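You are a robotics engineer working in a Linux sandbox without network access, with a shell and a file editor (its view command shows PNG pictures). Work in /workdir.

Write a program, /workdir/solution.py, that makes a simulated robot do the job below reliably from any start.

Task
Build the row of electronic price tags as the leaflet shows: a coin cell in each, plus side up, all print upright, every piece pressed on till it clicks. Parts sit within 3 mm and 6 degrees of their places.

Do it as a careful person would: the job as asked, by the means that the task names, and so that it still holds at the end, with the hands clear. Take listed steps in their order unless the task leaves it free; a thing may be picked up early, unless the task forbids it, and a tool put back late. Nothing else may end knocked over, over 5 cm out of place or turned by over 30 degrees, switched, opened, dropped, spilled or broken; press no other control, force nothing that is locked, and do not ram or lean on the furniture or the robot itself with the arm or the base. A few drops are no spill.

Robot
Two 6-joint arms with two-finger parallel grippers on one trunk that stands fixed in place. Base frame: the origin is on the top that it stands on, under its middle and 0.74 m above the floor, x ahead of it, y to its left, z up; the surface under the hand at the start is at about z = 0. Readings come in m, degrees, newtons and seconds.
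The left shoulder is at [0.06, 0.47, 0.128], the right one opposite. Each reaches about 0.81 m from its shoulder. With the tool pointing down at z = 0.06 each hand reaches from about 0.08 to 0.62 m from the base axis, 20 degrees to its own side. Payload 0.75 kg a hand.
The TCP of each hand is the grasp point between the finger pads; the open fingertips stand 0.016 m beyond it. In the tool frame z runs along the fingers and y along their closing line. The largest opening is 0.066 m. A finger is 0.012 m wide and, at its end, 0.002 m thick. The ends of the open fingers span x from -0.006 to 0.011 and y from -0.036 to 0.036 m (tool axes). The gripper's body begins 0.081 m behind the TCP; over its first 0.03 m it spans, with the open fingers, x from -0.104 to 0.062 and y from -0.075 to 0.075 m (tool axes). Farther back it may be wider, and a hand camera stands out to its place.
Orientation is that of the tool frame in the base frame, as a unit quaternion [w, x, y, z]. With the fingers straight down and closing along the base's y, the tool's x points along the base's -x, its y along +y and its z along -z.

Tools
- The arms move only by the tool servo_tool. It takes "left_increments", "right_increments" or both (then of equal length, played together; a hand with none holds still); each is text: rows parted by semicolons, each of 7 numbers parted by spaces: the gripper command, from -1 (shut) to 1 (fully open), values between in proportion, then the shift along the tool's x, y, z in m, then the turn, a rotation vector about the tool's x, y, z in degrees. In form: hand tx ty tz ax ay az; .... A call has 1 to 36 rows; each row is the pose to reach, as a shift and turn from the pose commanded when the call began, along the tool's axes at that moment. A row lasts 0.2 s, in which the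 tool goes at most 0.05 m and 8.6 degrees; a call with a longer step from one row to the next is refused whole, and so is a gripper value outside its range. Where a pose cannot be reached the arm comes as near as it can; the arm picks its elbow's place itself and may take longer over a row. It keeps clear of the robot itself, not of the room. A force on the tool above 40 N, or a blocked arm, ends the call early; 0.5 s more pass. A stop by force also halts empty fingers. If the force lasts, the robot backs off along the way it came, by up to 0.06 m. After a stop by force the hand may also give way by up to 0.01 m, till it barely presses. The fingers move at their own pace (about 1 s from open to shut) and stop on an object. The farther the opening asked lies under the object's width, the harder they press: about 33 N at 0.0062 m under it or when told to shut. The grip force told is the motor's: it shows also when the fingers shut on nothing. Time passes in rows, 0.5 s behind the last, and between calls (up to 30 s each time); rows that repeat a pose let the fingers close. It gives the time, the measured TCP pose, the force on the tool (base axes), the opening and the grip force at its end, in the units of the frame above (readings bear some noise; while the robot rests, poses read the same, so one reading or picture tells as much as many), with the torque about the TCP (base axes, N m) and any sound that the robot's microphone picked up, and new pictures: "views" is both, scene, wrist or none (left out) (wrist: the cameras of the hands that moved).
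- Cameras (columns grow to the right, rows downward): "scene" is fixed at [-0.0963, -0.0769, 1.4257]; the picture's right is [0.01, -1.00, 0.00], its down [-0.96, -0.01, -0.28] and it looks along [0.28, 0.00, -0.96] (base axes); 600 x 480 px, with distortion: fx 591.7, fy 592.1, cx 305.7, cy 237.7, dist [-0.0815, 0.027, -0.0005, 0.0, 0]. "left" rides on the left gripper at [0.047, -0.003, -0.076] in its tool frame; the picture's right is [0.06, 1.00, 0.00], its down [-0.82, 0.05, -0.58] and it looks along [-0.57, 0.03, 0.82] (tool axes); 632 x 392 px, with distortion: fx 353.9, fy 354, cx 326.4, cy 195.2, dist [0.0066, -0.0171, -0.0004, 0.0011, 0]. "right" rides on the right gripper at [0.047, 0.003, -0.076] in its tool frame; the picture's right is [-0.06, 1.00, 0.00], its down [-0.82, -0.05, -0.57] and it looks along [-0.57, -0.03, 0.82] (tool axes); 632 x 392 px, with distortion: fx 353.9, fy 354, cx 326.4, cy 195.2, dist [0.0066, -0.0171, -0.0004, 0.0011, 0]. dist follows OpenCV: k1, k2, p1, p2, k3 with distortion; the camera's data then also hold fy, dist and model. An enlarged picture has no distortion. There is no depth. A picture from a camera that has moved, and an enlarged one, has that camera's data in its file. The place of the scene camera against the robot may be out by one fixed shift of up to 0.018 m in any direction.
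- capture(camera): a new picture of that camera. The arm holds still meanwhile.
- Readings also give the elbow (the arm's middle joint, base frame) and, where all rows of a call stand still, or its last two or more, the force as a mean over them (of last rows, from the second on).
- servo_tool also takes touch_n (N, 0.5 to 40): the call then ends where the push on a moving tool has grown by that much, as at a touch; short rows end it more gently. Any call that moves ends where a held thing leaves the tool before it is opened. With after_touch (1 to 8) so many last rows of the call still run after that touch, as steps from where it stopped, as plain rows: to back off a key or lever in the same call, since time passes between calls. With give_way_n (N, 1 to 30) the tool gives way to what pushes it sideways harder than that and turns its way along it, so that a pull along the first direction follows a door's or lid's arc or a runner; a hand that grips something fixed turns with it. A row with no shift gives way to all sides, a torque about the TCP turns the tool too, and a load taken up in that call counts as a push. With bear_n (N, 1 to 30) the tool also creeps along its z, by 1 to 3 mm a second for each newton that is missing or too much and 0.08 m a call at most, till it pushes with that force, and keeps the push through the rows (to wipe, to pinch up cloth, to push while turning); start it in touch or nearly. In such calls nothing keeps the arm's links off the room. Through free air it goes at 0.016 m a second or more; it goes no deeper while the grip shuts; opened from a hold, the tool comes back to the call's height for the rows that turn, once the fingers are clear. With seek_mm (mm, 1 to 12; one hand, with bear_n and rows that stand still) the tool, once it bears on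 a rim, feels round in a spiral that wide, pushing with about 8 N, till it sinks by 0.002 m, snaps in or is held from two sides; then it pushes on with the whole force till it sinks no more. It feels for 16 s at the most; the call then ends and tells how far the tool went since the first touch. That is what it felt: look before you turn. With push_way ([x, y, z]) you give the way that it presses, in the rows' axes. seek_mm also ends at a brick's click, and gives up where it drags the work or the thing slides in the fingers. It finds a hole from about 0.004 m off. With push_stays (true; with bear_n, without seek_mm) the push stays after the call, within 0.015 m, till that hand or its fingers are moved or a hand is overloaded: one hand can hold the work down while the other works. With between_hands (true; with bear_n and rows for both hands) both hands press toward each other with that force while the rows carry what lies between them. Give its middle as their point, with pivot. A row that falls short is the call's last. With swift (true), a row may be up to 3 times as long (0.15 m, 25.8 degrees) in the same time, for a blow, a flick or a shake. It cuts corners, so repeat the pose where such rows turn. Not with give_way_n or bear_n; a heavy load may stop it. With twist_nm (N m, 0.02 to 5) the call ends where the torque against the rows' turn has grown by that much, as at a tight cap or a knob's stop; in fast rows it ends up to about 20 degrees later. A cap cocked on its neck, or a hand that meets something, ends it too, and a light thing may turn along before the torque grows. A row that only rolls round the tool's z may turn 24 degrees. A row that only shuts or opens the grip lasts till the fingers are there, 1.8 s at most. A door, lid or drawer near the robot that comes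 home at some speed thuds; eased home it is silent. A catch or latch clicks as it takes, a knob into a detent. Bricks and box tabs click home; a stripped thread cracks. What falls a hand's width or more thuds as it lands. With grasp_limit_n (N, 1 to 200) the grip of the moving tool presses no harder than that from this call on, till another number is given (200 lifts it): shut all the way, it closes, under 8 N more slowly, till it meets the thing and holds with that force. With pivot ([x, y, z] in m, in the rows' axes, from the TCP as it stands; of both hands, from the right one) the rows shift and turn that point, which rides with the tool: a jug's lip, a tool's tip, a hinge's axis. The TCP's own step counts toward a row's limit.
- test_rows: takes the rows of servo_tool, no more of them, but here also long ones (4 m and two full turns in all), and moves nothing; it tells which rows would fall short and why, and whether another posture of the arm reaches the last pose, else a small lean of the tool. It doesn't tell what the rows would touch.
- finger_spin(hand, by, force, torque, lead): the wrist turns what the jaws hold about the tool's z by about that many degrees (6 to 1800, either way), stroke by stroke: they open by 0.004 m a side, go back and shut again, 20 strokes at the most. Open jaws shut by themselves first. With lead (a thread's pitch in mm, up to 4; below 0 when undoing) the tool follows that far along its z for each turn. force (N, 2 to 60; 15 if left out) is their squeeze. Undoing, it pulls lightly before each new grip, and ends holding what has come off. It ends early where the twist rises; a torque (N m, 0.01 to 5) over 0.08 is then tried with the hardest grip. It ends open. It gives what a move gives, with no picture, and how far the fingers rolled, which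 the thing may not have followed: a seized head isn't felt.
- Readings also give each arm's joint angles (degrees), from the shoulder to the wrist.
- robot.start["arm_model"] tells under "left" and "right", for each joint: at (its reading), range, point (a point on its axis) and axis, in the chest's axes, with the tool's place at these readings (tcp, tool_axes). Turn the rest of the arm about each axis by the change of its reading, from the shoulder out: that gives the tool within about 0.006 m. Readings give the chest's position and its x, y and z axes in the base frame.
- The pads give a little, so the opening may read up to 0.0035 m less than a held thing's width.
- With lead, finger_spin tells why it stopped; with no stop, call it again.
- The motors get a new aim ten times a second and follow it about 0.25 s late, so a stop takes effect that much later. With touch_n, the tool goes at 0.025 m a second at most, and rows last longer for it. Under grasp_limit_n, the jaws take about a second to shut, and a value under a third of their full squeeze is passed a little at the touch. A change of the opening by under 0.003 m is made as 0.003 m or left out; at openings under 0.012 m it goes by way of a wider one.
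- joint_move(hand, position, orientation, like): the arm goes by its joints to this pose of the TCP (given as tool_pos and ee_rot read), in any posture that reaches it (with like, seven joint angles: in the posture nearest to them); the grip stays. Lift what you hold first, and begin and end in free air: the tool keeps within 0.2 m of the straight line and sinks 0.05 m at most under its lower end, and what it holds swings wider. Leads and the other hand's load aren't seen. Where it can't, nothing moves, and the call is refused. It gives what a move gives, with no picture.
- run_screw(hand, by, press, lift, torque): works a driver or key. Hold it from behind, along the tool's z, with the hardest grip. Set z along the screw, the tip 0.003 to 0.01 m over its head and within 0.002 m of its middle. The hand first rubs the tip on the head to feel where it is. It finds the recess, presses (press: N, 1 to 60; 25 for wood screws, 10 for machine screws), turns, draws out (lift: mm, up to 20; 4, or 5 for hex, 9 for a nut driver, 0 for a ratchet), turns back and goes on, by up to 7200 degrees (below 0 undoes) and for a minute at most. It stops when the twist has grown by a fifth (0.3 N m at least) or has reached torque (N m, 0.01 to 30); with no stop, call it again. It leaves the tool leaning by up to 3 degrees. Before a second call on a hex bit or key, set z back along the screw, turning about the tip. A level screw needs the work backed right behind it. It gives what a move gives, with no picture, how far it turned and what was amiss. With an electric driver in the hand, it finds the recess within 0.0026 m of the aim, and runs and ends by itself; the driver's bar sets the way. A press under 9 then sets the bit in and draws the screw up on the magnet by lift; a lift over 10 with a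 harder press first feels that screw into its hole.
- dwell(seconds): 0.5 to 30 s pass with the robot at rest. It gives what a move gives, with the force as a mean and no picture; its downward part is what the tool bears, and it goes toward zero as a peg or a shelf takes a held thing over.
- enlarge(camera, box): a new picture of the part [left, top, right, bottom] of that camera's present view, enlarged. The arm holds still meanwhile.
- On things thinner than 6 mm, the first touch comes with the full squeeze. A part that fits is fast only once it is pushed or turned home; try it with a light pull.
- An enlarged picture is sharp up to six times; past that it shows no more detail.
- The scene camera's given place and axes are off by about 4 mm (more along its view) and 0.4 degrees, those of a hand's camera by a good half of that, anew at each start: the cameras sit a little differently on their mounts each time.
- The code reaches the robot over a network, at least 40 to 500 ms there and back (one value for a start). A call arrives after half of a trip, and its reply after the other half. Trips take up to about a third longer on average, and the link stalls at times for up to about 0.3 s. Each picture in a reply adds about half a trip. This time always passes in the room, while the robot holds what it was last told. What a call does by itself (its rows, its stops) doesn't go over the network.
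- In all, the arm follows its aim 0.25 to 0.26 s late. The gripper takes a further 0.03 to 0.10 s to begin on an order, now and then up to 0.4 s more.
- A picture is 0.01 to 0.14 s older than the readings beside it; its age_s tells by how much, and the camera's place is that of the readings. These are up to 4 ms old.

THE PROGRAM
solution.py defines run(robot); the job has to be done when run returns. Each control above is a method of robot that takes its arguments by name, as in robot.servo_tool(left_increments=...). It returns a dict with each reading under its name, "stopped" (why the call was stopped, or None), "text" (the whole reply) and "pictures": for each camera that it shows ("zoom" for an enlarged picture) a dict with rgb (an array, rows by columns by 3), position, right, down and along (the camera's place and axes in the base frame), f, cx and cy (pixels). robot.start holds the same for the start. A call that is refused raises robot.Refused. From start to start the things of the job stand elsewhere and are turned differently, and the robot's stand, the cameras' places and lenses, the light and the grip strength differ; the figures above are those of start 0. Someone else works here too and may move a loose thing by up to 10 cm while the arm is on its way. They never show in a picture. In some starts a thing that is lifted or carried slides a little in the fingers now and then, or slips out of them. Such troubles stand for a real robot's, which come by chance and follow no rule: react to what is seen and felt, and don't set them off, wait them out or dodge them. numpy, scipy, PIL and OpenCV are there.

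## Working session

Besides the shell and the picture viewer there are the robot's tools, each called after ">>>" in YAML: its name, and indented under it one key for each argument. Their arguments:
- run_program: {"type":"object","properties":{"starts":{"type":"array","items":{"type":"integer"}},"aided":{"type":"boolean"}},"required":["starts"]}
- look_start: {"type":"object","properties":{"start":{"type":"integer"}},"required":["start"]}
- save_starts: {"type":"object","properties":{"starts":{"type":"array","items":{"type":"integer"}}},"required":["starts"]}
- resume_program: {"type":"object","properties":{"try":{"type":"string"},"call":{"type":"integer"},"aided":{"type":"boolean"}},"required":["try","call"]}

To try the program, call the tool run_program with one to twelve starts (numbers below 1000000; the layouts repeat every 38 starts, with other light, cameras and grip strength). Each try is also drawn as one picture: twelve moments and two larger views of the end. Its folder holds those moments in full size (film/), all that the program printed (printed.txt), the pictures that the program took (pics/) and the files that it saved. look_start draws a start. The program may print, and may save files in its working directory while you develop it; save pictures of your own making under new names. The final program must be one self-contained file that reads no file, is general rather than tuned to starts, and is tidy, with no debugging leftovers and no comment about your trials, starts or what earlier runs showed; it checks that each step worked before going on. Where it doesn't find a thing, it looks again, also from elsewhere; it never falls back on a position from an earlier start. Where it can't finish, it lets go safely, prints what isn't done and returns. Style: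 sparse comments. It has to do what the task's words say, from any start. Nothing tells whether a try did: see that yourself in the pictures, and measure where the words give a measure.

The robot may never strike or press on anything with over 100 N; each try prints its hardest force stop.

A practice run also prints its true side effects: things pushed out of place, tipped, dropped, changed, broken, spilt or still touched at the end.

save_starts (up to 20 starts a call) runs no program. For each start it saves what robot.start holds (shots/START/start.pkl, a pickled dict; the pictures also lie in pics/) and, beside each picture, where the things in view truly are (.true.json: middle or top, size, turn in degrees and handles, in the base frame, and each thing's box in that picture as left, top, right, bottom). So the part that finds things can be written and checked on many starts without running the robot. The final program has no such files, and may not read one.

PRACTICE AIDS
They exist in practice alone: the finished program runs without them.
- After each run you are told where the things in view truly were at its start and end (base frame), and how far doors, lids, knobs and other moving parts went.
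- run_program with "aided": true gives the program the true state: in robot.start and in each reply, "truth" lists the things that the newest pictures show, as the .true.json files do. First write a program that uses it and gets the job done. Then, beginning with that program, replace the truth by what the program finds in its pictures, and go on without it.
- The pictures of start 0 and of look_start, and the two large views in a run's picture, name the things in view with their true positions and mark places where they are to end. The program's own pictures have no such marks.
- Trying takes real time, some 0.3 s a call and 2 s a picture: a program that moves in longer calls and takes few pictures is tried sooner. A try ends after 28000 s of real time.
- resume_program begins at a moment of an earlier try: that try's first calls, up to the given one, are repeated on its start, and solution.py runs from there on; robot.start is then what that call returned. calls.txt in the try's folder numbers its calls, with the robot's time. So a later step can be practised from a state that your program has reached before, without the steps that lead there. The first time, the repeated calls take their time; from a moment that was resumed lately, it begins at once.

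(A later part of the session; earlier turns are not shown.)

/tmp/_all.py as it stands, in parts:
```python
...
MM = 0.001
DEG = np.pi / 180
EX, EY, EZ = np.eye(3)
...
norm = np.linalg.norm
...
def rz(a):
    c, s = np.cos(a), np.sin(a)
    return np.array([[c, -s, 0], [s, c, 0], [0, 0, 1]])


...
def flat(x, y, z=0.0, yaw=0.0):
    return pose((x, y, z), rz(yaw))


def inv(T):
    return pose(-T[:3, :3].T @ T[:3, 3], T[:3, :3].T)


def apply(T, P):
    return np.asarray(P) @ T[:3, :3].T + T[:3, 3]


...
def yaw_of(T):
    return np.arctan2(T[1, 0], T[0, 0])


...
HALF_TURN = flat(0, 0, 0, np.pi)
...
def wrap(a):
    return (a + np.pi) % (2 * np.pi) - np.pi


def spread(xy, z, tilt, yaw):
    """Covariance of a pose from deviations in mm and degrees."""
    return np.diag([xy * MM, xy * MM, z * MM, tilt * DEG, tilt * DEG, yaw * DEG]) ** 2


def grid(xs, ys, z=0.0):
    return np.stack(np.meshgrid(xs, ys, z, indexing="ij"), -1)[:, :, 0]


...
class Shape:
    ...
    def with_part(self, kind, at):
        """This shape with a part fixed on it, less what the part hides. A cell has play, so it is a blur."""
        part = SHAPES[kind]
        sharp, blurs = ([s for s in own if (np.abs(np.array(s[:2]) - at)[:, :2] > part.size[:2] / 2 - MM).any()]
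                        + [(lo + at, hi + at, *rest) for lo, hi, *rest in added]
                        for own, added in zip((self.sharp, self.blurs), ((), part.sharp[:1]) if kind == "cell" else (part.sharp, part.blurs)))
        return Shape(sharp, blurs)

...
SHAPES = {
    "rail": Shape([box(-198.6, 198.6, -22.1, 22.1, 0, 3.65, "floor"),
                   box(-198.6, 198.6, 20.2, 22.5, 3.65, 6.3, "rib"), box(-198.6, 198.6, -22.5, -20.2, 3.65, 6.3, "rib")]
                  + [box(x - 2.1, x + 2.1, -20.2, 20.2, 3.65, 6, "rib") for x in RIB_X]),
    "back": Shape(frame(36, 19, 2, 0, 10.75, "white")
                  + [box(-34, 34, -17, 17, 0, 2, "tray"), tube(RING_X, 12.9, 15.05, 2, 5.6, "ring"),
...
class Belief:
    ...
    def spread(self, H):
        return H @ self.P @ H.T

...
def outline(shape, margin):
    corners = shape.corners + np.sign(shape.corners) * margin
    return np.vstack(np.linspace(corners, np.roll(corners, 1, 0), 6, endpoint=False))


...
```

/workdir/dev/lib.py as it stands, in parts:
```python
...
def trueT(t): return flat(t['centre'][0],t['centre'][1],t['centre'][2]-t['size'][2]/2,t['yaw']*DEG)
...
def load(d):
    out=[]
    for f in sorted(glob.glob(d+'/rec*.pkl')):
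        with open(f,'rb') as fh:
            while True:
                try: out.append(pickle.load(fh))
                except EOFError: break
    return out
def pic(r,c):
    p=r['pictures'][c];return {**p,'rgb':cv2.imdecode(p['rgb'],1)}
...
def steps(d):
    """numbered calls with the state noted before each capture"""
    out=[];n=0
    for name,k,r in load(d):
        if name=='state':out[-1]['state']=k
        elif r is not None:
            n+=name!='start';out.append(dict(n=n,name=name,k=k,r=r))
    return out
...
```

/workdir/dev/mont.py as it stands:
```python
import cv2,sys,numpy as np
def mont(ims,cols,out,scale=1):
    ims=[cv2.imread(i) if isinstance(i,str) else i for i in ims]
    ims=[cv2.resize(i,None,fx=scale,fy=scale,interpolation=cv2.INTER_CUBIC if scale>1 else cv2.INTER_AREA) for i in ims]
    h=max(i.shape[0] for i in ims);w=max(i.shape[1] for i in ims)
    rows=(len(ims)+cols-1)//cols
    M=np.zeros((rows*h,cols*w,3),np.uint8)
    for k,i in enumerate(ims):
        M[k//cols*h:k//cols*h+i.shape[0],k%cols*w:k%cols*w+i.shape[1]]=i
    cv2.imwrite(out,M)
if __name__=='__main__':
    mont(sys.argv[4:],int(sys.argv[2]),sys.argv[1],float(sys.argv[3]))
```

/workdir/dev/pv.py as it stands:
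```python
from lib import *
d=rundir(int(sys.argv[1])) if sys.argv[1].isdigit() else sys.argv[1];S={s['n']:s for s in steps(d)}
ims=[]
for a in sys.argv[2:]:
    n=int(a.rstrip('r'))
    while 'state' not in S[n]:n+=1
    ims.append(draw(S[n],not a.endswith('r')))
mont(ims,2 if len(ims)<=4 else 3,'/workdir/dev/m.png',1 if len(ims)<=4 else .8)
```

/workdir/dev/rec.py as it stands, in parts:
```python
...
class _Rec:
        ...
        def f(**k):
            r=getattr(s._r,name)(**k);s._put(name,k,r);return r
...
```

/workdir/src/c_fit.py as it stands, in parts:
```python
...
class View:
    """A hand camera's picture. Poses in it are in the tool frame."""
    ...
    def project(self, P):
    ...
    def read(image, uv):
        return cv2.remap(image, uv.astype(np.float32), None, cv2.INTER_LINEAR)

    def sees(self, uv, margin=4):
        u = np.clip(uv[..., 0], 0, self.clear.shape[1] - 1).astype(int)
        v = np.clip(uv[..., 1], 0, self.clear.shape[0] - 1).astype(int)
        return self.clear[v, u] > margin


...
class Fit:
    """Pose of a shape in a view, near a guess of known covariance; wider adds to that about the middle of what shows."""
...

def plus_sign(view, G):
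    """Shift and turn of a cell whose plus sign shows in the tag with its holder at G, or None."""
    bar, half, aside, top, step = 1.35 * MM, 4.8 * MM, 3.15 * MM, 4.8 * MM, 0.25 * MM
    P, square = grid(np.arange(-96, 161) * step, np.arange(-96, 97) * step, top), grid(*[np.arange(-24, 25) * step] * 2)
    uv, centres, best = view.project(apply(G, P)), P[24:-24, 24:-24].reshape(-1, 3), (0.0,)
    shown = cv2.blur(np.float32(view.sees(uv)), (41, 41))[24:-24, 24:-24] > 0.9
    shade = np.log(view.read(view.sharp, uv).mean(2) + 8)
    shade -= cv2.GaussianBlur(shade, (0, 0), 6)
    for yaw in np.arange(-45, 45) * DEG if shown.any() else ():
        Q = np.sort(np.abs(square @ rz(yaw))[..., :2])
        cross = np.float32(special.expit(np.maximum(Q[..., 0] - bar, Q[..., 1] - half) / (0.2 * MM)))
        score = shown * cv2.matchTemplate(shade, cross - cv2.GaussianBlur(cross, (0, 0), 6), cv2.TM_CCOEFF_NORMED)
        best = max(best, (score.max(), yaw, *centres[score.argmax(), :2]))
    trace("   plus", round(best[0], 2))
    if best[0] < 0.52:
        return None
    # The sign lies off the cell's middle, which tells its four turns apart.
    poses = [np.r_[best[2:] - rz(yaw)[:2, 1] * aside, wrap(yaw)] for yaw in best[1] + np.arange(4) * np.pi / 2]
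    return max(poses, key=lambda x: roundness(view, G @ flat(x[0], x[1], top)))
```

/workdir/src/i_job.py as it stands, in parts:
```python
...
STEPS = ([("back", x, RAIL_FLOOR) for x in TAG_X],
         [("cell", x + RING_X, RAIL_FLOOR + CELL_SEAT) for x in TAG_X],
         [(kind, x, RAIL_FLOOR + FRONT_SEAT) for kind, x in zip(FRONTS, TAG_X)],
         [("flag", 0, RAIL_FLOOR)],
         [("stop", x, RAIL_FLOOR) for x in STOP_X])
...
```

>>> run_program:
  starts: [7,20,22,19,34,3]
  aided: true

```text
start 7: the program ran to its end; ended at 2290 s after 1169 calls; force stops 0; side effects: none; picture: runs/026_start7/film.png
truly, at the start (base frame, m): tag rail middle [0.41, 0.043, 0.006], turned 86.0 degrees; coin cell middle [0.22, 0.075, 0.016], turned -90.0 degrees; coin cell middle [0.22, 0.025, 0.016], turned -90.0 degrees; coin cell middle [0.22, -0.025, 0.016], turned -90.0 degrees; coin cell middle [0.22, -0.075, 0.016], turned -90.0 degrees; end stop middle [0.274, -0.063, 0.008], turned -172.0 degrees; tag back middle [0.305, 0.326, 0.006], turned 132.0 degrees; noodle sauce tag front middle [0.117, -0.066, 0.005], turned -128.0 degrees; tag back middle [0.212, 0.212, 0.006], turned 37.0 degrees; pickled greens tag front middle [0.396, -0.443, 0.005], turned 150.0 degrees; sale flag middle [0.437, -0.512, 0.008], turned 100.0 degrees; tag back middle [0.247, 0.135, 0.006], turned -2.0 degrees; stock powder tag front middle [0.311, -0.295, 0.005], turned -36.0 degrees; table salt tag front middle [0.132, -0.311, 0.005], turned 161.0 degrees; end stop middle [0.405, -0.315, 0.008], turned 171.0 degrees; rubber mat middle [0.356, -0.013, 0.002], turned -89.0 degrees
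truly, at the end (base frame, m): tag rail middle [0.427, 0.054, 0.004], turned 91.0 degrees; end stop middle [0.43, -0.131, 0.012], turned 90.0 degrees; tag back middle [0.428, -0.003, 0.01], turned -90.0 degrees; noodle sauce tag front middle [0.425, 0.189, 0.018], turned -89.0 degrees; tag back middle [0.425, 0.189, 0.01], turned -89.0 degrees; pickled greens tag front middle [0.426, 0.111, 0.018], turned -89.0 degrees; sale flag middle [0.427, 0.054, 0.012], turned -89.0 degrees; tag back middle [0.426, 0.111, 0.01], turned -89.0 degrees; stock powder tag front middle [0.428, -0.003, 0.018], turned -89.0 degrees; tag back middle [0.429, -0.081, 0.01], turned -89.0 degrees; table salt tag front middle [0.429, -0.081, 0.018], turned -89.0 degrees; end stop middle [0.424, 0.239, 0.012], turned -89.0 degrees; price tag leaflet middle [0.581, 0.255, 0.133], turned -87.0 degrees; price tag chart middle [0.58, -0.239, 0.133], turned -96.0 degrees

start 20: the program ran to its end; ended at 4606 s after 3172 calls; force stops 0; side effects: none; picture: runs/026_start20/film.png
truly, at the start (base frame, m): tag rail middle [0.477, 0.048, 0.004], turned 88.0 degrees; end stop middle [0.164, -0.01, 0.008], turned -166.0 degrees; tag back middle [0.306, 0.365, 0.006], turned -94.0 degrees; noodle sauce tag front middle [0.245, -0.191, 0.005], turned -164.0 degrees; tag back middle [0.291, 0.501, 0.006], turned 40.0 degrees; pickled greens tag front middle [0.254, -0.473, 0.005], turned 123.0 degrees; sale flag middle [0.083, -0.271, 0.008], turned -151.0 degrees; tag back middle [0.26, 0.175, 0.006], turned -59.0 degrees; stock powder tag front middle [0.435, -0.38, 0.005], turned 155.0 degrees; tag back middle [0.4, 0.391, 0.006], turned -97.0 degrees; table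 salt tag front middle [0.427, -0.295, 0.005], turned -30.0 degrees; end stop middle [0.315, 0.072, 0.01], turned -6.0 degrees; rubber mat middle [0.37, 0.024, 0.002], turned -92.0 degrees; cell stand middle [0.27, 0.0, 0.007], turned -90.0 degrees; price tag chart middle [0.645, -0.27, 0.133], turned -87.0 degrees; price tag leaflet middle [0.658, 0.244, 0.133], turned -90.0 degrees
truly, at the end (base frame, m): tag rail middle [0.464, 0.047, 0.004], turned 89.0 degrees; coin cell middle [0.465, 0.116, 0.01], turned -91.0 degrees; coin cell middle [0.466, 0.193, 0.01], turned -90.0 degrees; end stop middle [0.196, 0.078, 0.008], turned -167.0 degrees; tag back middle [0.463, -0.01, 0.01], turned -91.0 degrees; noodle sauce tag front middle [0.245, -0.191, 0.005], turned -164.0 degrees; tag back middle [0.463, -0.088, 0.01], turned -91.0 degrees; pickled greens tag front middle [0.254, -0.473, 0.005], turned 123.0 degrees; sale flag middle [0.083, -0.271, 0.008], turned -151.0 degrees; tag back middle [0.466, 0.182, 0.01], turned -90.0 degrees; stock powder tag front middle [0.435, -0.38, 0.005], turned 155.0 degrees; tag back middle [0.465, 0.104, 0.01], turned -91.0 degrees; table salt tag front middle [0.427, -0.295, 0.005], turned -30.0 degrees; end stop middle [0.315, 0.072, 0.01], turned -6.0 degrees; header card middle [0.355, 0.845, 0.046], turned 0.0 degrees; price tag chart middle [0.645, -0.27, 0.133], turned -87.0 degrees
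Stopped: the work doesn't get on. Not fitted: cell, orange, green, red, black, flag, stop, stop

start 22: the program ran to its end; ended at 3783 s after 3010 calls; force stops 0; side effects: none; picture: runs/026_start22/film.png
truly, at the start (base frame, m): tag rail middle [0.473, -0.072, 0.006], turned 88.0 degrees; coin cell middle [0.291, -0.047, 0.016], turned -97.0 degrees; coin cell middle [0.285, -0.097, 0.016], turned -97.0 degrees; coin cell middle [0.278, -0.146, 0.016], turned -97.0 degrees; coin cell middle [0.272, -0.196, 0.016], turned -97.0 degrees; end stop middle [0.46, 0.383, 0.008], turned 171.0 degrees; tag back middle [0.152, 0.261, 0.006], turned 179.0 degrees; noodle sauce tag front middle [0.369, -0.5, 0.005], turned -170.0 degrees; tag back middle [0.293, 0.234, 0.006], turned 48.0 degrees; pickled greens tag front middle [0.443, -0.346, 0.005], turned 170.0 degrees; sale flag middle [0.274, -0.472, 0.008], turned -105.0 degrees; tag back middle [0.317, 0.367, 0.006], turned -119.0 degrees; stock powder tag front middle [0.298, -0.364, 0.005], turned -4.0 degrees; tag back middle [0.426, 0.265, 0.006], turned -162.0 degrees; table salt tag front middle [0.188, -0.268, 0.005], turned -134.0 degrees; end stop middle [0.27, 0.057, 0.008], turned -116.0 degrees
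truly, at the end (base frame, m): tag rail middle [0.477, -0.074, 0.005], turned 88.0 degrees; coin cell middle [0.476, -0.119, 0.012], turned -93.0 degrees; coin cell middle [0.472, -0.197, 0.012], turned -89.0 degrees; coin cell middle [0.219, -0.107, 0.003], turned 20.0 degrees; coin cell middle [0.196, -0.183, 0.003], turned 123.0 degrees; end stop middle [0.46, 0.383, 0.008], turned 171.0 degrees; tag back middle [0.48, -0.017, 0.011], turned -92.0 degrees; noodle sauce tag front middle [0.369, -0.5, 0.005], turned -170.0 degrees; tag back middle [0.472, -0.209, 0.012], turned -93.0 degrees; pickled greens tag front middle [0.443, -0.346, 0.005], turned 170.0 degrees; sale flag middle [0.274, -0.472, 0.008], turned -105.0 degrees; tag back middle [0.475, -0.131, 0.012], turned -93.0 degrees; stock powder tag front middle [0.298, -0.364, 0.005], turned -4.0 degrees; tag back middle [0.483, 0.061, 0.011], turned -92.0 degrees; table salt tag front middle [0.188, -0.268, 0.005], turned -134.0 degrees; end stop middle [0.27, 0.057, 0.008], turned -116.0 degrees
Stopped: the work doesn't get on. Not fitted: cell, cell, orange, green, red, black, flag, stop, stop

start 19: the program ran to its end; ended at 4033 s after 3010 calls; force stops 0; side effects: none; picture: runs/026_start19/film.png
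truly, at the start (base frame, m): tag rail middle [0.455, 0.02, 0.006], turned 79.0 degrees; coin cell middle [0.241, 0.11, 0.016], turned -84.0 degrees; coin cell middle [0.246, 0.061, 0.016], turned -84.0 degrees; coin cell middle [0.252, 0.011, 0.016], turned -84.0 degrees; coin cell middle [0.257, -0.039, 0.016], turned -84.0 degrees; tag back middle [0.281, 0.21, 0.006], turned 47.0 degrees; noodle sauce tag front middle [0.342, -0.131, 0.007], turned -86.0 degrees; tag back middle [0.356, 0.368, 0.006], turned -153.0 degrees; pickled greens tag front middle [0.297, -0.466, 0.005], turned 59.0 degrees; sale flag middle [0.449, -0.373, 0.008], turned 91.0 degrees; tag back middle [0.205, 0.304, 0.006], turned -177.0 degrees; stock powder tag front middle [0.287, -0.217, 0.005], turned 19.0 degrees; tag back middle [0.467, 0.293, 0.006], turned -7.0 degrees; table salt tag front middle [0.309, -0.372, 0.005], turned -91.0 degrees; end stop middle [0.224, -0.338, 0.008], turned -38.0 degrees; cell stand middle [0.249, 0.036, 0.007], turned -84.0 degrees
truly, at the end (base frame, m): tag rail middle [0.454, 0.035, 0.006], turned 80.0 degrees; coin cell middle [0.481, 0.179, 0.011], turned -101.0 degrees; coin cell middle [0.466, 0.102, 0.012], turned -99.0 degrees; coin cell middle [0.432, -0.087, 0.014], turned -100.0 degrees; coin cell middle [0.242, -0.137, 0.003], turned -147.0 degrees; end stop middle [0.273, 0.458, 0.008], turned -33.0 degrees; tag back middle [0.478, 0.167, 0.011], turned -101.0 degrees; noodle sauce tag front middle [0.342, -0.131, 0.007], turned -87.0 degrees; tag back middle [0.464, 0.091, 0.012], turned -101.0 degrees; pickled greens tag front middle [0.297, -0.466, 0.005], turned 59.0 degrees; sale flag middle [0.449, -0.373, 0.008],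 turned 91.0 degrees; tag back middle [0.43, -0.098, 0.014], turned -100.0 degrees; stock powder tag front middle [0.287, -0.217, 0.005], turned 19.0 degrees; tag back middle [0.444, -0.021, 0.013], turned -101.0 degrees; table salt tag front middle [0.309, -0.372, 0.005], turned -91.0 degrees; end stop middle [0.224, -0.338, 0.008], turned -38.0 degrees
Stopped: the work doesn't get on. Not fitted: cell, orange, green, red, black, flag, stop, stop

start 34: the program ran to its end; ended at 1218 s after 654 calls; force stops 0; side effects: none; picture: runs/026_start34/film.png
truly, at the start (base frame, m): tag rail middle [0.435, 0.087, 0.004], turned -91.0 degrees; coin cell middle [0.232, 0.084, 0.016], turned -91.0 degrees; coin cell middle [0.232, 0.034, 0.016], turned -91.0 degrees; coin cell middle [0.231, -0.016, 0.016], turned -91.0 degrees; coin cell middle [0.23, -0.066, 0.016], turned -91.0 degrees; end stop middle [0.141, 0.09, 0.008], turned 87.0 degrees; tag back middle [0.367, 0.4, 0.006], turned 95.0 degrees; noodle sauce tag front middle [0.033, -0.216, 0.005], turned -107.0 degrees; tag back middle [0.262, 0.417, 0.006], turned 65.0 degrees; pickled greens tag front middle [0.121, -0.06, 0.005], turned -171.0 degrees; sale flag middle [0.129, -0.187, 0.008], turned 47.0 degrees; tag back middle [0.261, 0.279, 0.006], turned -17.0 degrees; stock powder tag front middle [0.313, -0.198, 0.008], turned 127.0 degrees; tag back middle [0.212, 0.194, 0.006], turned 125.0 degrees; table salt tag front middle [0.291, -0.346, 0.005], turned -110.0 degrees; end stop middle [0.433, -0.352, 0.008], turned -114.0 degrees
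truly, at the end (base frame, m): tag rail middle [0.435, 0.09, 0.004], turned -90.0 degrees; end stop middle [0.436, 0.275, 0.012], turned 90.0 degrees; noodle sauce tag front middle [0.435, 0.225, 0.018], turned -90.0 degrees; tag back middle [0.434, -0.045, 0.01], turned -90.0 degrees; pickled greens tag front middle [0.435, 0.147, 0.018], turned -90.0 degrees; tag back middle [0.435, 0.225, 0.01], turned -90.0 degrees; stock powder tag front middle [0.435, 0.033, 0.018], turned -90.0 degrees; tag back middle [0.435, 0.033, 0.01], turned -91.0 degrees; table salt tag front middle [0.434, -0.045, 0.018], turned -91.0 degrees; end stop middle [0.434, -0.095, 0.012], turned 89.0 degrees; price tag leaflet middle [0.595, 0.254, 0.133], turned -86.0 degrees; price tag chart middle [0.58, -0.218, 0.133], turned -88.0 degrees

start 3: the program ran to its end; ended at 1661 s after 746 calls; force stops 1, the hardest at 42 N; side effects: none; picture: runs/026_start3/film.png
truly, at the start (base frame, m): tag rail middle [0.117, 0.003, 0.004], turned -92.0 degrees; coin cell middle [0.203, 0.135, 0.016], turned -89.0 degrees; coin cell middle [0.204, 0.085, 0.016], turned -89.0 degrees; coin cell middle [0.205, 0.035, 0.016], turned -89.0 degrees; coin cell middle [0.206, -0.015, 0.016], turned -89.0 degrees; end stop middle [0.431, 0.05, 0.008], turned -82.0 degrees; tag back middle [0.312, 0.304, 0.006], turned -74.0 degrees; noodle sauce tag front middle [0.433, -0.056, 0.005], turned -115.0 degrees; tag back middle [0.304, 0.464, 0.006], turned -82.0 degrees; pickled greens tag front middle [0.231, -0.246, 0.005], turned 175.0 degrees; sale flag middle [0.285, -0.369, 0.008], turned 99.0 degrees; tag back middle [0.216, 0.397, 0.006], turned -139.0 degrees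; stock powder tag front middle [0.426, -0.218, 0.005], turned 83.0 degrees; tag back middle [0.301, -0.021, 0.009], turned -161.0 degrees; table salt tag front middle [0.413, -0.341, 0.005], turned 26.0 degrees; end stop middle [0.237, -0.423, 0.008], turned -58.0 degrees
truly, at the end (base frame, m): tag rail middle [0.116, 0.008, 0.004], turned -91.0 degrees; end stop middle [0.121, 0.193, 0.012], turned -92.0 degrees; tag back middle [0.12, 0.143, 0.01], turned -92.0 degrees; noodle sauce tag front middle [0.12, 0.143, 0.018], turned -92.0 degrees; tag back middle [0.118, 0.065, 0.01], turned -92.0 degrees; pickled greens tag front middle [0.118, 0.065, 0.018], turned -92.0 degrees; sale flag middle [0.116, 0.008, 0.012], turned -92.0 degrees; stock powder tag front middle [0.115, -0.049, 0.018], turned -92.0 degrees; tag back middle [0.115, -0.049, 0.01], turned -91.0 degrees; table salt tag front middle [0.113, -0.127, 0.018], turned -91.0 degrees; price tag leaflet middle [0.569, 0.246, 0.133], turned -90.0 degrees; price tag chart middle [0.613, -0.232, 0.133], turned -91.0 degrees
```

```bash
cd /workdir; for s in 20 22 19; do echo == $s; grep -E "SIGN|SEATED cell|MISHAP|LOSE|PLAN cell|PUT cell|RELAY|!! .*(stop|reach|thud)" runs/026_start$s/log.txt | awk '{n=$1;$1=$2=$3="";t=$0;gsub(/ +/," ",t); if(t~/PLAN/)printf "\n%s P%s",n,substr(t,11); else printf " |%s", t}' | sed 's/SIGN //g;s/\[ /[/g' | cut -c1-220 | head -14; echo; done
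```

```text
== 20
 | RELAY -0.88 left [0.12 0.06 0. ]
178 P [0.271 0.021 0.015] 0.123 right -0.15 | MISHAP a tag isn't empty | None | None | None | None | None | None | None | None | None | None | None | None
245 P [0.272 0.071 0.014] -0.147 left -0.01 | MISHAP a tag isn't empty | None | None | None | None | [-1.4 1.3 -87. ] | None | None | None | None | None | None | None | None
321 P [0.4 0.28 0.001] -0.069 left -0.01 | [0.2 0.1 0. ] | SEATED cell | PUT cell true -0.0 -0.2 0 yaw 0 tilt 0
350 P [0.27 -0.03 0.014] -0.147 left -0.23 | [0.6 0.1 1. ] | SEATED cell | PUT cell true -0.0 -0.6 0 yaw 1 tilt 0
401 P [0.34 -0.259 0. ] 0.123 right -0.32 | [0.1 0.1 2. ] | SEATED cell | PUT cell true -0.0 1.1 0 yaw 2 tilt 0
432 P [0.269 -0.079 0.014] 0.045 right -2.11 | RELAY -1.19 right [0.2 -0.1 0. ]
459 P [0.201 -0.098 0.002] 0.045 right -2.11 | RELAY -1.15 right [0.2 -0.1 0. ]
481 P [0.2 -0.097 0.001] 0.045 right -2.11 | RELAY -1.15 right [0.2 -0.1 0. ]
506 P [0.202 -0.097 0.001] 0.045 right -2.1 | RELAY -1.15 right [0.2 -0.1 0. ]
534 P [0.201 -0.098 0.001] 0.045 right -2.1 | RELAY -1.15 right [0.2 -0.1 0. ]
562 P [0.201 -0.099 0.001] 0.045 right -2.09 | RELAY -1.15 right [0.2 -0.1 0. ]
593 P [0.199 -0.1 0.001] 0.045 right -2.09 | RELAY -1.15 right [0.2 -0.1 0. ]
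621 P [0.201 -0.098 0.001] 0.045 right -2.09 | RELAY -1.15 right [0.2 -0.1 0. ]

== 22
 | RELAY -2.53 left [0.22 0. 0. ] | RELAY -2.69 left [0.22 0. 0. ] | RELAY -2.24 left [0.22 0. 0. ] | RELAY -2.87 left [0.16 0.02 0. ] | RELAY -2.61 left [0.16 0.02 0. ]
237 P [0.297 -0.047 0.014] 0.045 right -1.01 | [0.5 0.4 0. ] | SEATED cell | PUT cell true 0.0 0.6 1 yaw -1 tilt 4
271 P [0.289 -0.097 0.013] 0.123 right -0.98 | [0.2 -0.1 3. ] | SEATED cell | PUT cell true 0.1 -0.7 2 yaw 3 tilt 4
308 P [0.281 -0.146 0.013] -0.069 right -2.37 | RELAY -1.26 right [0.22 -0.1 0. ]
333 P [0.221 -0.099 0. ] -0.069 right -2.37 | RELAY -1.22 right [0.22 -0.1 0. ]
361 P [0.22 -0.099 0.001] -0.069 right -2.37 | RELAY -1.22 right [0.22 -0.1 0. ]
389 P [0.222 -0.099 0. ] -0.069 right -2.37 | RELAY -1.22 right [0.22 -0.1 0. ]
411 P [0.221 -0.099 0. ] -0.069 right -2.37 | RELAY -1.22 right [0.22 -0.1 0. ]
433 P [0.221 -0.099 0. ] -0.069 right -2.37 | RELAY -1.22 right [0.22 -0.1 0. ]
455 P [0.22 -0.1 0.001] -0.069 right -2.37 | RELAY -1.22 right [0.22 -0.1 0. ]
486 P [0.221 -0.099 0.001] -0.069 right -2.37 | RELAY -1.22 right [0.22 -0.1 0. ]
511 P [0.221 -0.1 0.001] -0.069 right -2.37 | RELAY -1.22 right [0.22 -0.1 0. ]
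539 P [0.221 -0.1 0. ] -0.069 right -2.37 | RELAY -1.22 right [0.22 -0.1 0. ]
561 P [0.221 -0.1 0.001] -0.069 right -2.37 | RELAY -1.22 right [0.22 -0.1 0. ]

== 19
 | RELAY -0.14 left [0.16 0.02 0. ]
176 P [0.25 0.01 0.015] 0.123 right -0.01 | [0.1 0.1 1. ] | SEATED cell | PUT cell true -0.2 0.3 3 yaw 0 tilt 3
225 P [0.24 0.109 0.013] -0.069 left -0.01 | MISHAP a tag isn't empty | None | None | None | None | None | None | None | None | None
284 P [0.361 0.279 0. ] -0.147 left -0.01 | MISHAP a tag isn't empty | None | None | None | None | None | None | None | None | None
346 P [0.361 0.28 0.001] -0.147 left -0.3 | [0. 0.4 0. ] | SEATED cell | PUT cell true -0.5 1.4 1 yaw 0 tilt 3
374 P [0.245 0.061 0.014] -0.069 left -0.3 | [0.3 0.1 1. ] | SEATED cell | PUT cell true -0.2 1.0 2 yaw 1 tilt 3
404 P [0.255 -0.04 0.013] 0.045 right -1.67 | MISHAP a tag isn't empty | None | None | None
444 P [0.261 -0.12 -0.001] 0.045 right -2.21 | RELAY -1.15 right [0.26 -0.12 0. ]
466 P [0.261 -0.119 0. ] 0.045 right -1.8 | !! servo_tool stopped in row 4 (right hand): the held thing left the tool; the commanded pose is now the measured one stopped in row 4 (right hand): the held thing left the too
502 P [0.261 -0.139 0.001] 0.045 right -2.22 | RELAY -1.16 right [0.24 -0.14 0. ]
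524 P [0.24 -0.14 0. ] 0.045 right -2.22 | RELAY -1.15 right [0.24 -0.14 0. ]
546 P [0.24 -0.138 -0. ] 0.045 right -2.22 | RELAY -1.16 right [0.24 -0.14 0. ]
568 P [0.24 -0.14 -0. ] 0.045 right -2.22 | RELAY -1.15 right [0.24 -0.14 0. ]
590 P [0.24 -0.139 -0. ] 0.045 right -2.22 | RELAY -1.15 right [0.24 -0.14 0. ]
```

```bash
cd /workdir; for s in 20 19 7 34 3; do echo == $s; grep -E -B1 "CHECK" runs/026_start$s/log.txt | grep -v '^--' | awk '{if($4=="plus")p=$5; else if($4=="CHECK"){n=$1;$1=$2=$3=$4="";printf "%s:%s%s; ",n,p,$0}}' | tr -s ' '| cut -c1-900; echo; done; grep -h " plus " runs/026_start{20,19}/log.txt | awk '{print $5}' | sort -n | uniq -c | awk '{printf "%s×%s ",$2,$1}'
```

```text
== 20
197:0.44 None False; 199:0.44 None False; 261:0.43 None False; 263:0.44 None False; 265:0.45 None False; 267:0.44 None False; 337:0.44 None False; 339:0.48 None True; 384:0.45 None True; 419:0.44 None False; 421:0.42 None False; 

== 19
204:0.45 None False; 206:0.45 None False; 208:0.44 None True; 242:0.44 None False; 244:0.43 None False; 246:0.42 None False; 248:0.42 None False; 304:0.44 None False; 306:0.43 None False; 308:0.42 None False; 310:0.44 None False; 363:0.46 None True; 393:0.46 None True; 424:0.43 None False; 426:0.44 None False; 483:0.45 None True; 

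== 7
251:0.42 None False; 253:0.44 None False; 255:0.43 None True; 286:0.45 None False; 288:0.46 None False; 290:0.43 None False; 292:0.48 None False; 346:0.44 None False; 348:0.47 None True; 384:0.44 None False; 386:0.44 None False; 388:0.44 None False; 390:0.44 None False; 434:0.44 None False; 436:0.45 None True; 504:0.43 None True; 536:0.92 [-0.3 0.4 -1. ] False; 572:0.92 [ 0.1 0.4 -8. ] False; 574:0.92 [-0.2 0.6 -8. ] False; 617:0.45 None False; 619:0.44 None True; 642:0.91 [0.1 0.6 2. ] False; 720:0.91 [ 0.8 1.1 -23. ] False; 722:0.93 [ 0.5 1.1 -23. ] False; 767:0.44 None False; 769:0.44 None False; 771:0.43 None False; 773:0.45 None False; 797:0.92 [0. 0.6 0. ] False; 844:0.91 [ 0.6 0.8 -31. ] False; 846:0.9 [ 0.4 0.5 -31. ] False; 889:0.44 None False; 891:0.43 None False; 916:0.92 [0. 0.6 0. ] False; 962:0.91 [ 0. 0.6 -9. ] False; 964:0.91 [-0.2 0.6 -9. ] False; 1006:0.44 None True; 10

== 34
190:0.44 None False; 192:0.44 None True; 219:0.44 None False; 221:0.44 None True; 257:0.44 None False; 259:0.44 None False; 305:0.42 None False; 307:0.42 None True; 335:0.44 None False; 337:0.44 None False; 370:0.42 None False; 372:0.43 None False; 397:0.9 [ 0.5 -0.1 0. ] False; 422:0.9 [0. 0.1 0. ] False; 467:0.91 [-0.1 0.4 3. ] False; 514:0.91 [-0.1 0.1 -1. ] False; 

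== 3
253:0.43 None True; 294:0.44 None True; 319:0.45 None True; 350:0.44 None True; 386:0.43 None True; 414:0.84 [-0.3 0.4 -1. ] False; 439:0.8 [0.1 0.1 2. ] False; 470:0.89 [-0.3 0. 18. ] False; 512:0.46 None True; 580:0.85 [0.5 0.6 0. ] False; 634:0.83 [-0.8 0.1 -1. ] False; 

0.4×1 0.41×1 0.42×4 0.43×11 0.44×26 0.45×24 0.46×12 0.47×5 0.48×1 0.49×1 0.53×1 0.67×1 0.77×1 0.83×2 0.87×1 0.89×1 0.9×1 
```

```bash
cd /workdir/dev; python3 pv.py ../runs/026_start20 197r 199r 261r 265r 419r 298r; grep -E "SIGN.*-87" ../runs/026_start20/log.txt
```

```text
 290  617 p98 SIGN [ -1.4   1.3 -87. ]
```

View /workdir/dev/m.png

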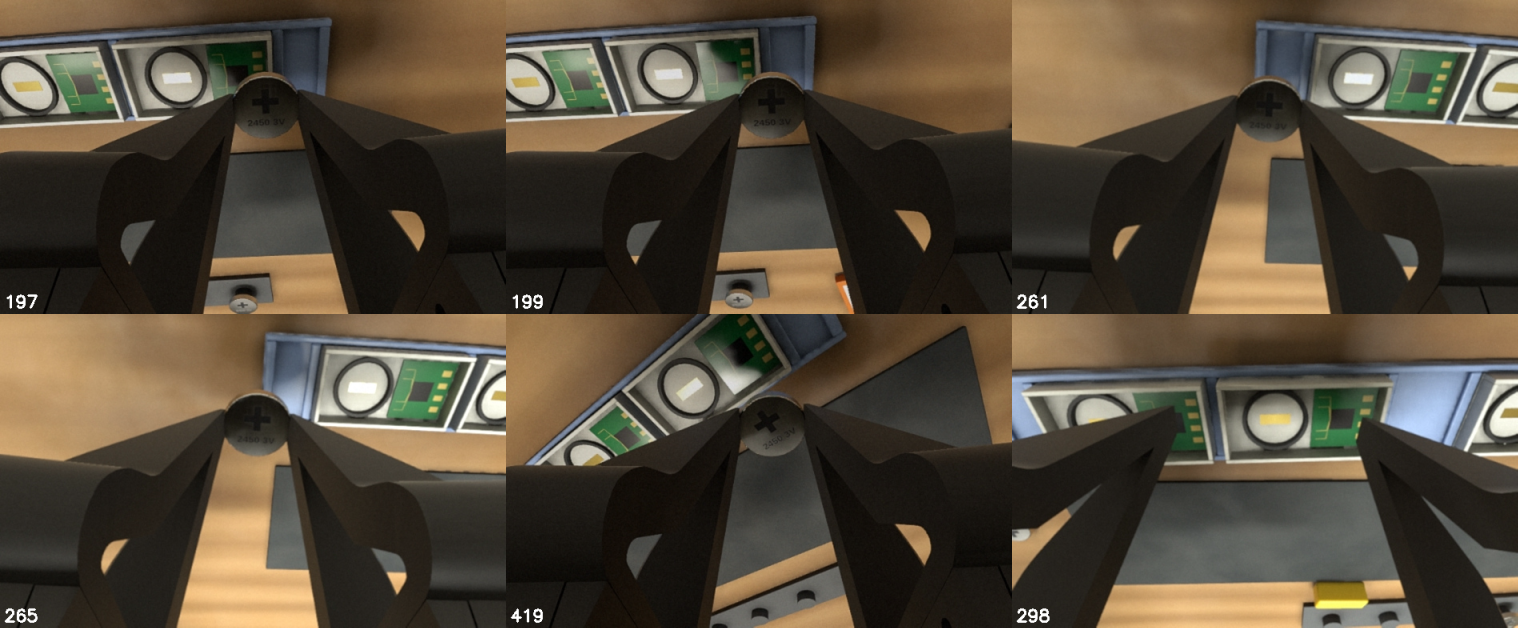

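```bash
cd /workdir/dev; cat > t33.py <<'E'
from lib import *
"""cells in holders: changes of yaw by truth"""
for run in sys.argv[1:]:
  last={};o=[]
  for s in steps('../runs/'+run):
    tr=s['r'].get('truth',[]);R=[t for t in tr if t['name']=='tag rail']
    if not R or 'state' not in s:continue
    B=trueT(R[0]);B=B@HALF_TURN if B[1,0]>0 else B
    held=[t[1][:3,3] for t in s['state']['things'] if t[2]]
    for t in tr:
        p=apply(inv(B),t['centre'])/MM
        if t['name']!='coin cell' or any(norm(h-t['centre'])<.02 for h in held) or abs(p[1])>25:continue
        k=np.argmin([abs(p[0]-x) for _,x,_ in STEPS[1]]);d=p[:2]-(STEPS[1][k][1],0);y=round(wrap(t['yaw']*DEG-yaw_of(B))/DEG)
        if k not in last or abs(y-last[k][0])>2 or norm(d-last[k][1])>2.6:o.append('%d:#%d y%d%s'%(s['n'],k,y,'' if norm(d)<2.5 else ' OUT%s'%d.round()));last[k]=y,d
  print(run,' | '.join(o))
E
python3 t33.py 026_start7 026_start3 026_start34 023_start10 023_start5 023_start31; python3 sm.py 026_start7 026_start3 026_start34 | cut -c1-400
```

```text
026_start7 269:#3 y1 | 359:#1 y-3 | 397:#0 y6 OUT[-96. -24.] | 447:#0 y-1 | 515:#2 y0 | 540:#1 y1 | 540:#3 y-25 | 540:#0 y-8 | 553:#2 y-5 | 600:#0 y-26 OUT[-138.  -18.] | 630:#0 y1 | 664:#1 y-9 | 664:#3 y-31 | 664:#2 y-24 | 697:#3 y-31 | 702:#0 y-23 | 747:#0 y0 OUT[-118.   -8.] | 784:#0 y1 | 902:#3 y0 | 1017:#1 y1 | 1121:#1 y-5 | 1121:#3 y-5 | 1121:#0 y-11 | 1160:#1 y-1 | 1160:#3 y-1
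026_start3 264:#3 y-6 | 305:#3 y0 | 330:#1 y2 | 361:#0 y0 | 400:#2 y0 | 443:#0 y18 | 443:#2 y-6 | 454:#1 y14 | 523:#0 y1 | 590:#1 y20 | 666:#2 y3 | 666:#1 y23 | 666:#3 y-5 | 689:#0 y-7 | 689:#3 y0 | 709:#3 y4
026_start34 203:#1 y0 | 232:#0 y1 | 318:#2 y0 | 344:#3 y0 OUT[247. -13.] | 383:#3 y-1 | 429:#1 y9 | 429:#2 y3 | 436:#3 y24 | 529:#0 y-2 | 601:#0 y-10 | 601:#2 y0 | 646:#0 y-22
023_start10 210:#0 y7 | 242:#1 y1 | 268:#2 y1 | 408:#3 y-149 OUT[143. -12.] | 506:#3 y-148 OUT[136. -12.] | 533:#3 y0 | 726:#0 y20 | 726:#1 y11 | 726:#2 y5
023_start5 205:#2 y-1 | 237:#3 y0 | 270:#0 y0 | 359:#1 y-1 | 459:#2 y3 | 583:#1 y-5
023_start31 231:#2 y0 | 328:#3 y29 OUT[153. -13.] | 360:#3 y1 | 363:#3 y29 OUT[153. -13.] | 363:#3 y1 | 365:#3 y29 OUT[153. -13.] | 365:#3 y1 | 368:#3 y29 OUT[153. -13.] | 368:#3 y1 | 371:#3 y29 OUT[153. -13.] | 371:#3 y1 | 387:#1 y0 | 416:#0 y-2 | 440:#2 y3 | 493:#2 y8 | 493:#1 y7 | 493:#0 y3 | 583:#2 y3 | 583:#1 y1 | 583:#3 y5 | 611:#3 y15 | 658:#0 y11 | 675:#0 y20
026_start7 1167 calls: 66:ba 5/1/3 
  79 M a part lies otherwise than it seemed 
  82 M a part lies otherwise than it seemed 143:ba 3/4/11 169:ba 3/1/3 R 227:ba 5/1/2 269:ce 5/1/0 (0.6 0.9 2 y 1 t 3) 
  292 M a tag isn't empty 359:ce 5/1/0 (0.6 -0.1 1 y -3 t 3) 
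  390 M a tag isn't empty 
  453 M the rail wasn't where it had been seen 
  482 located rail [0.423 0.056 0. ] 0.75 486:ce 5/1/0 515:ce 4/1/0 (0.1 0.1 2 y 0 t 3) 547:re 4/1/3 
  574 M a cell has moved in its tag 630:ce 3/1/0 (-0.3 2.3 1 y 1 t 3) 
  698 M a orange part didn't go home 
  722 M a cell has moved in its tag 784:ce 4/1/0 (-0.0 0.0 1 y 1 t 4) 807:or 3/1/2 R 
  846 M a cell has moved in its tag 902:ce 3/1/0 (0.0 2.0 1 y 0 t 4) 927:bl 3/1/3 R 
  964 M a cell has moved in its tag 1017:ce 3/1/0 (0.0 0.0 1 y 1 t 4) 1041:gr 3/1/3 R 1089:fl 3/1/2 1116:st 3/1/3 R 1165:st 3/1/4
026_start3 744 calls: 
  62 located rail [0.696 0.09 0. ] 0.57 
  92 located rail [0.117 0. 0. ] 0.66 117:ba 3/1/1 149:ba 3/1/1 181:ba 4/1/2 R 235:ba 4/1/2 (-1.9 0.2 34 y -10 t 1) 305:ce 3/1/0 (-0.9 -0.7 0 y 0 t 0) 330:ce 3/1/0 (-0.0 -0.4 0 y 2 t 0) 361:ce 4/1/0 (0.9 -0.1 0 y 0 t 0) 400:ce 6/1/0 (-1.0 0.5 0 y 0 t 0) 424:re 3/1/2 449:gr 3/1/2 
  470 M a cell has moved in its tag 
  529 M the rail wasn't where it had been seen 
  558 located rail [0.122 0.002 0. ] 0.61 562:ce 4/1/0 594:or 5/1/3 R 644:bl 4/1/2 668:fl 3/1/1 
  693 !! row 3 (right hand):  at 42 N (the readings are from after 712:st 3/3/6 742:st 3/1/3
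026_start34 652 calls: 60:ba 3/1/3 90:ba 3/1/3 118:ba 3/1/2 R R 171:ba 4/1/1 203:ce 3/1/0 (1.0 -1.2 0 y 0 t 0) 235:ce 3/1/0 (1.0 2.0 0 y 1 t 0) 
  259 M a tag isn't empty 318:ce 4/1/0 (-1.0 0.0 0 y 0 t 0) 
  337 M a tag isn't empty 383:ce 3/1/0 (0.0 -1.0 0 y -1 t 0) 406:gr 3/1/1 431:bl 3/1/1 R 477:re 4/1/2 R 523:or 3/1/1 R 567:fl 3/1/1 
  576 LOSE stop [ 0.144 0.091 -0.001] 
  580 M notthere 
  582 M a part lies otherwise than it seemed 605:st 3/1/3 R R 650:st 3/1/3
```

```bash
cd /workdir; awk '$1>=440&&$1<=453' runs/026_start7/log.txt | cut -c1-130; awk '$1>=516&&$1<=529' runs/026_start3/log.txt | cut -c1-130; cd dev;  python3 pv.py ../runs/026_start7 447 450; cp m.png m2.png; python3 pv.py ../runs/026_start3 523 526
```

```text
 440  887 p150    see cell 0.75 63 [-0.5  0.9  1.8  2.6  0.9  1.4] 1
 440  887 p150    see rail 0.73 589 [0.1 0.2 0.1 0.2 0.  0.1] 1
 440  887 p150   miss cell [-0.7 -1.5  3.5 -0.1  0.2  0.2] True True true -0.7 -1.4 7 yaw 2 tilt 1
 443  892 p151    see cell 1.0 46 [-0.6  1.1  2.   3.   1.6  0.9] 1
 443  892 p151    see rail 0.73 568 [-0.1  0.4 -0.5  0.4  0.1  0.1] 1
 443  892 p151   miss cell [0.4 0.5 0.  0.5 0.1 0.3] True True true 0.1 0.7 3 yaw 2 tilt 1
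 443  892 p151 down 0 0.97
 447  898 p152    see rail 0.73 949 [-0.5  2.6 -0.9  0.4  0.5  1.4] 37
 447  898 p152    see rail 0.73 953 [-0.5  2.6 -0.9  0.5  0.5  1.4] 37
 447  898 p152    lost rail 0.73 953
 447  898 p152 SIGN None
 450  903 p153    see rail 0.71 1149 [-0.3  2.8 -0.3 -0.4 -0.   1.7] 33
 450  903 p153    see rail 0.71 1148 [-0.4  2.8 -0.3 -0.4 -0.1  1.7] 33
 450  903 p153    lost rail 0.71 1148
 450  903 p153 SIGN None
 453  909 p154    see rail 0.7 975 [-0.5  2.1  0.1 -0.6 -0.   1.4] 18
 453  909 p154    see rail 0.7 979 [-0.5  2.1  0.2 -0.6 -0.   1.4] 18
 453  909 p154    lost rail 0.7 979
 453  909 p154 SIGN None
 453  909 p154 MISHAP the rail wasn't where it had been seen
 516 1165 p184    see cell 0.89 63 [-0.1 -0.2  0.5 -1.9  1.2 -0.3] 1
 516 1165 p184    see rail 0.65 842 [-0.2  0.2  0.5  0.4 -0.2  0.3] 3
 516 1165 p184   miss cell [ 0.5  1.2  6.1 -0.7  0.2 -0. ] True True true -0.1 0.9 5 yaw 0 tilt 3
 519 1170 p185    see cell 0.97 37 [ 0.  -0.7  1.  -3.2  1.2  0.9] 1
 519 1170 p185    see rail 0.63 776 [ 0.5 -0.2  0.3 -0.1 -0.1  0. ] 0
 519 1170 p185   miss cell [ 0.2  0.5  1.  -0.4  0.3  0.3] True True true -0.1 -0.1 0 yaw 1 tilt 2
 519 1170 p185 down 0 0.91
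 523 1177 p186    see stand 0.67 304 [ 1.3 -0.5  0.7  0.6  0.  -0.5] 3
 523 1177 p186    see rail 0.7 1147 [-3.6  0.2 -1.5 -0.   0.4  0.1] 29
 523 1177 p186    see rail 0.69 1146 [-3.6  0.2 -1.6 -0.1  0.5  0.1] 29
 523 1177 p186    lost rail 0.69 1146
 523 1177 p186 SIGN None
 526 1181 p187    see stand 0.79 241 [-0.2 -1.7  2.4 -0.  -0.4 -0.7] 3
 526 1181 p187    see rail 0.74 1101 [-3.3  0.7 -0.8  0.3  0.2  0.3] 26
 526 1181 p187    see rail 0.74 1098 [-3.3  0.8 -0.8  0.4  0.2  0.3] 26
 526 1181 p187    lost rail 0.74 1098
 526 1181 p187 SIGN None
 529 1187 p188    see stand 0.63 348 [ 0.3 -0.1 -0.2  0.3  0.1 -0.1] 0
 529 1187 p188    see rail 0.73 1330 [-3.4  0.  -0.5 -0.5  0.1  0.1] 25
 529 1187 p188    see rail 0.73 1337 [-3.4  0.  -0.5 -0.5  0.1  0.1] 25
 529 1187 p188    lost rail 0.73 1337
 529 1187 p188 SIGN None
 529 1187 p188 MISHAP the rail wasn't where it had been seen
```

View /workdir/dev/m2.png

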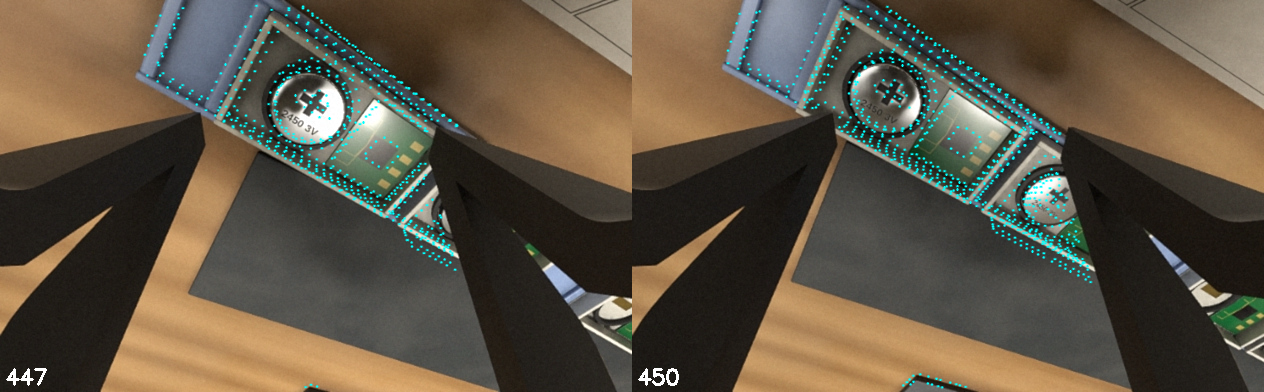

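```bash
cd /workdir/dev; cat > t34.py <<'E'
from lib import *
import lib
def tr_(*a):
    global SC;SC=a[1]
lib.trace=tr_
src=open('/workdir/src/c_fit.py').read();src=src[src.index('def plus_sign'):].replace('best[0] < 0.52','best[0] < 0.01');exec(src,lib.__dict__)
def arms(v,G,x):
    C=G@flat(x[0],x[1],4.8*MM,x[2])@flat(0,3.15*MM)
    P=np.array([grid(np.linspace(2.4,4,4)*MM,np.array([-2.5,0,2.5])*MM).reshape(-1,3)@rz(a).T for a in np.arange(4)*np.pi/2])
    s=np.log(v.read(v.sharp,v.project(apply(C,P))).mean(2)+8).reshape(4,4,3).mean(1)
    return np.minimum(s[:,0],s[:,2])-s[:,1]
out=[]
for run in sys.argv[1:]:
    S=steps('../runs/'+run);shape=SHAPES['rail']
    for k,x,z in STEPS[0]:shape=shape.with_part(k,np.array([x,0,z])*MM)
    for s in S[:1200]:
        if 'state' not in s or s['n']<170:continue
        st=s['state'];rail=[t[1] for t in st['things'] if t[0]=='rail'][0];tr=s['r']['truth'];R=[t for t in tr if t['name']=='tag rail']
        held=[t for t in st['things'] if t[2]];loc=apply(inv(rail),st['pose'][:3,3])
        if not R or abs(loc[1])>.06 or loc[2]>.1 or loc[2]<.042+.02*bool(held):continue
        v=View(pic(s['r'],st['hand']),st['mount'],st['gap']);f=Fit(v,shape,inv(st['pose'])@rail,spread(.1,.1,.1,.1),spread(2,1.5,1,1))
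        if f.quality<.6:continue
        B=trueT(R[0]);B=B@HALF_TURN if B[1,0]>0 else B
        for k,x,z in STEPS[1]:
            G=f.T@flat(x*MM,0,z*MM)
            if norm(G[:2,3])>.07 or held and abs(G[1,3])<.025:continue
            near=lambda name:[t for t in tr if name in t['name'] and norm(apply(inv(B),t['centre'])[:2]-(x*MM+.012,0))<.03 and t['centre'][2]<.03]
            if near('front'):continue
            r=lib.plus_sign(v,G);c=near('coin cell')
            if r is None:continue
            ok=bool(c) and norm(apply(inv(B),c[0]['centre'])[:2]-(x*MM,0)-r[:2])<.005
            out.append((run,s['n'],bool(c),ok,float(SC),arms(v,G,r),r,bool(v.sees(v.project(apply(G,outline(SHAPES['cell'],-.003)+EZ*.005))).all())))
pickle.dump(out,open('/tmp/t34_%s.pkl'%sys.argv[1],'wb'))
E
nproc; for r in 026_start20 026_start19 026_start7 026_start34 026_start3 026_start22 025_start1 025_start24 024_start24 023_start10 023_start5 023_start31; do echo $r; done | OMP_NUM_THREADS=1 timeout 550 xargs -P 4 -n1 python3 t34.py; python3 - <<'E'
import pickle,glob,numpy as np
np.set_printoptions(suppress=True,precision=2,linewidth=200)
o=[x for f in glob.glob('/tmp/t34_*.pkl') for x in pickle.load(open(f,'rb'))]
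T=[x for x in o if x[3]];F=[x for x in o if not x[3]]
print(len(T),len(F),'missed with cell',sum(x[2] for x in F),[(x[0],x[1],x[7]) for x in F if x[2] and x[7]])
print('true  low');[print(x[0],x[1],x[4],x[5],x[7]) for x in sorted(T,key=lambda x:x[4])[:10]]
print('true  low arms');[print(x[0],x[1],x[4],x[5],x[7]) for x in sorted(T,key=lambda x:x[5].min())[:10]]
print('false high');[print(x[0],x[1],x[4],x[5],x[2]) for x in sorted(F,key=lambda x:-x[4])[:8]]
print('false high arms');[print(x[0],x[1],x[4],x[5],x[2]) for x in sorted(F,key=lambda x:-x[5].min())[:6]]
E
```

```text
2
198 302 missed with cell 16 [('025_start1', 617, True), ('025_start1', 673, True)]
true  low
026_start7 450 0.41999998688697815 [0.47 0.43 0.48 0.29] False
025_start1 1035 0.6200000047683716 [0.36 0.45 0.32 0.34] True
026_start7 450 0.6600000262260437 [0.69 0.66 0.7  0.63] True
024_start24 378 0.6800000071525574 [0.28 0.3  0.18 0.47] False
023_start31 360 0.6800000071525574 [0.48 0.29 0.35 0.48] True
026_start7 447 0.6800000071525574 [0.86 0.35 0.57 0.62] True
026_start19 374 0.6800000071525574 [0.85 0.17 0.51 0.73] True
026_start34 235 0.6899999976158142 [0.34 0.27 0.45 0.42] True
025_start1 313 0.699999988079071 [0.64 0.69 0.48 0.53] True
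024_start24 513 0.7099999785423279 [0.43 0.29 0.21 0.27] True
true  low arms
025_start24 499 0.7200000286102295 [0.24 0.1  0.94 0.22] False
025_start24 475 0.7699999809265137 [0.43 0.13 0.17 0.36] True
026_start19 374 0.6800000071525574 [0.85 0.17 0.51 0.73] True
025_start24 220 0.7300000190734863 [0.28 0.25 0.17 0.4 ] False
024_start24 486 0.7599999904632568 [0.39 0.22 0.18 0.47] True
024_start24 590 0.75 [0.37 0.18 0.25 0.5 ] True
026_start20 350 0.7699999809265137 [0.53 0.24 0.18 0.44] True
024_start24 378 0.6800000071525574 [0.28 0.3  0.18 0.47] False
024_start24 626 0.7599999904632568 [0.48 0.19 0.22 0.43] True
024_start24 495 0.7200000286102295 [0.28 0.19 0.2  0.39] True
false high
025_start1 617 0.9300000071525574 [0.68 0.97 0.76 0.51] True
025_start1 486 0.8500000238418579 [1.02 0.79 0.83 1.03] True
025_start1 703 0.5699999928474426 [0.47 0.7  0.48 0.52] False
026_start34 190 0.5199999809265137 [0.32 0.54 0.43 0.29] False
026_start20 290 0.5199999809265137 [ 0.01  0.25 -0.01  0.24] False
026_start19 208 0.5 [0.5  0.64 0.49 0.42] False
026_start19 242 0.5 [0.27 0.44 0.39 0.2 ] False
026_start20 287 0.49000000953674316 [-0.02  0.54 -0.26  0.67] False
false high arms
025_start1 486 0.8500000238418579 [1.02 0.79 0.83 1.03] True
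026_start7 255 0.4699999988079071 [0.52 0.66 0.53 0.58] False
025_start1 617 0.9300000071525574 [0.68 0.97 0.76 0.51] True
025_start24 266 0.46000000834465027 [0.56 0.71 0.56 0.5 ] False
025_start1 703 0.5699999928474426 [0.47 0.7  0.48 0.52] False
026_start19 208 0.5 [0.5  0.64 0.49 0.42] False
```

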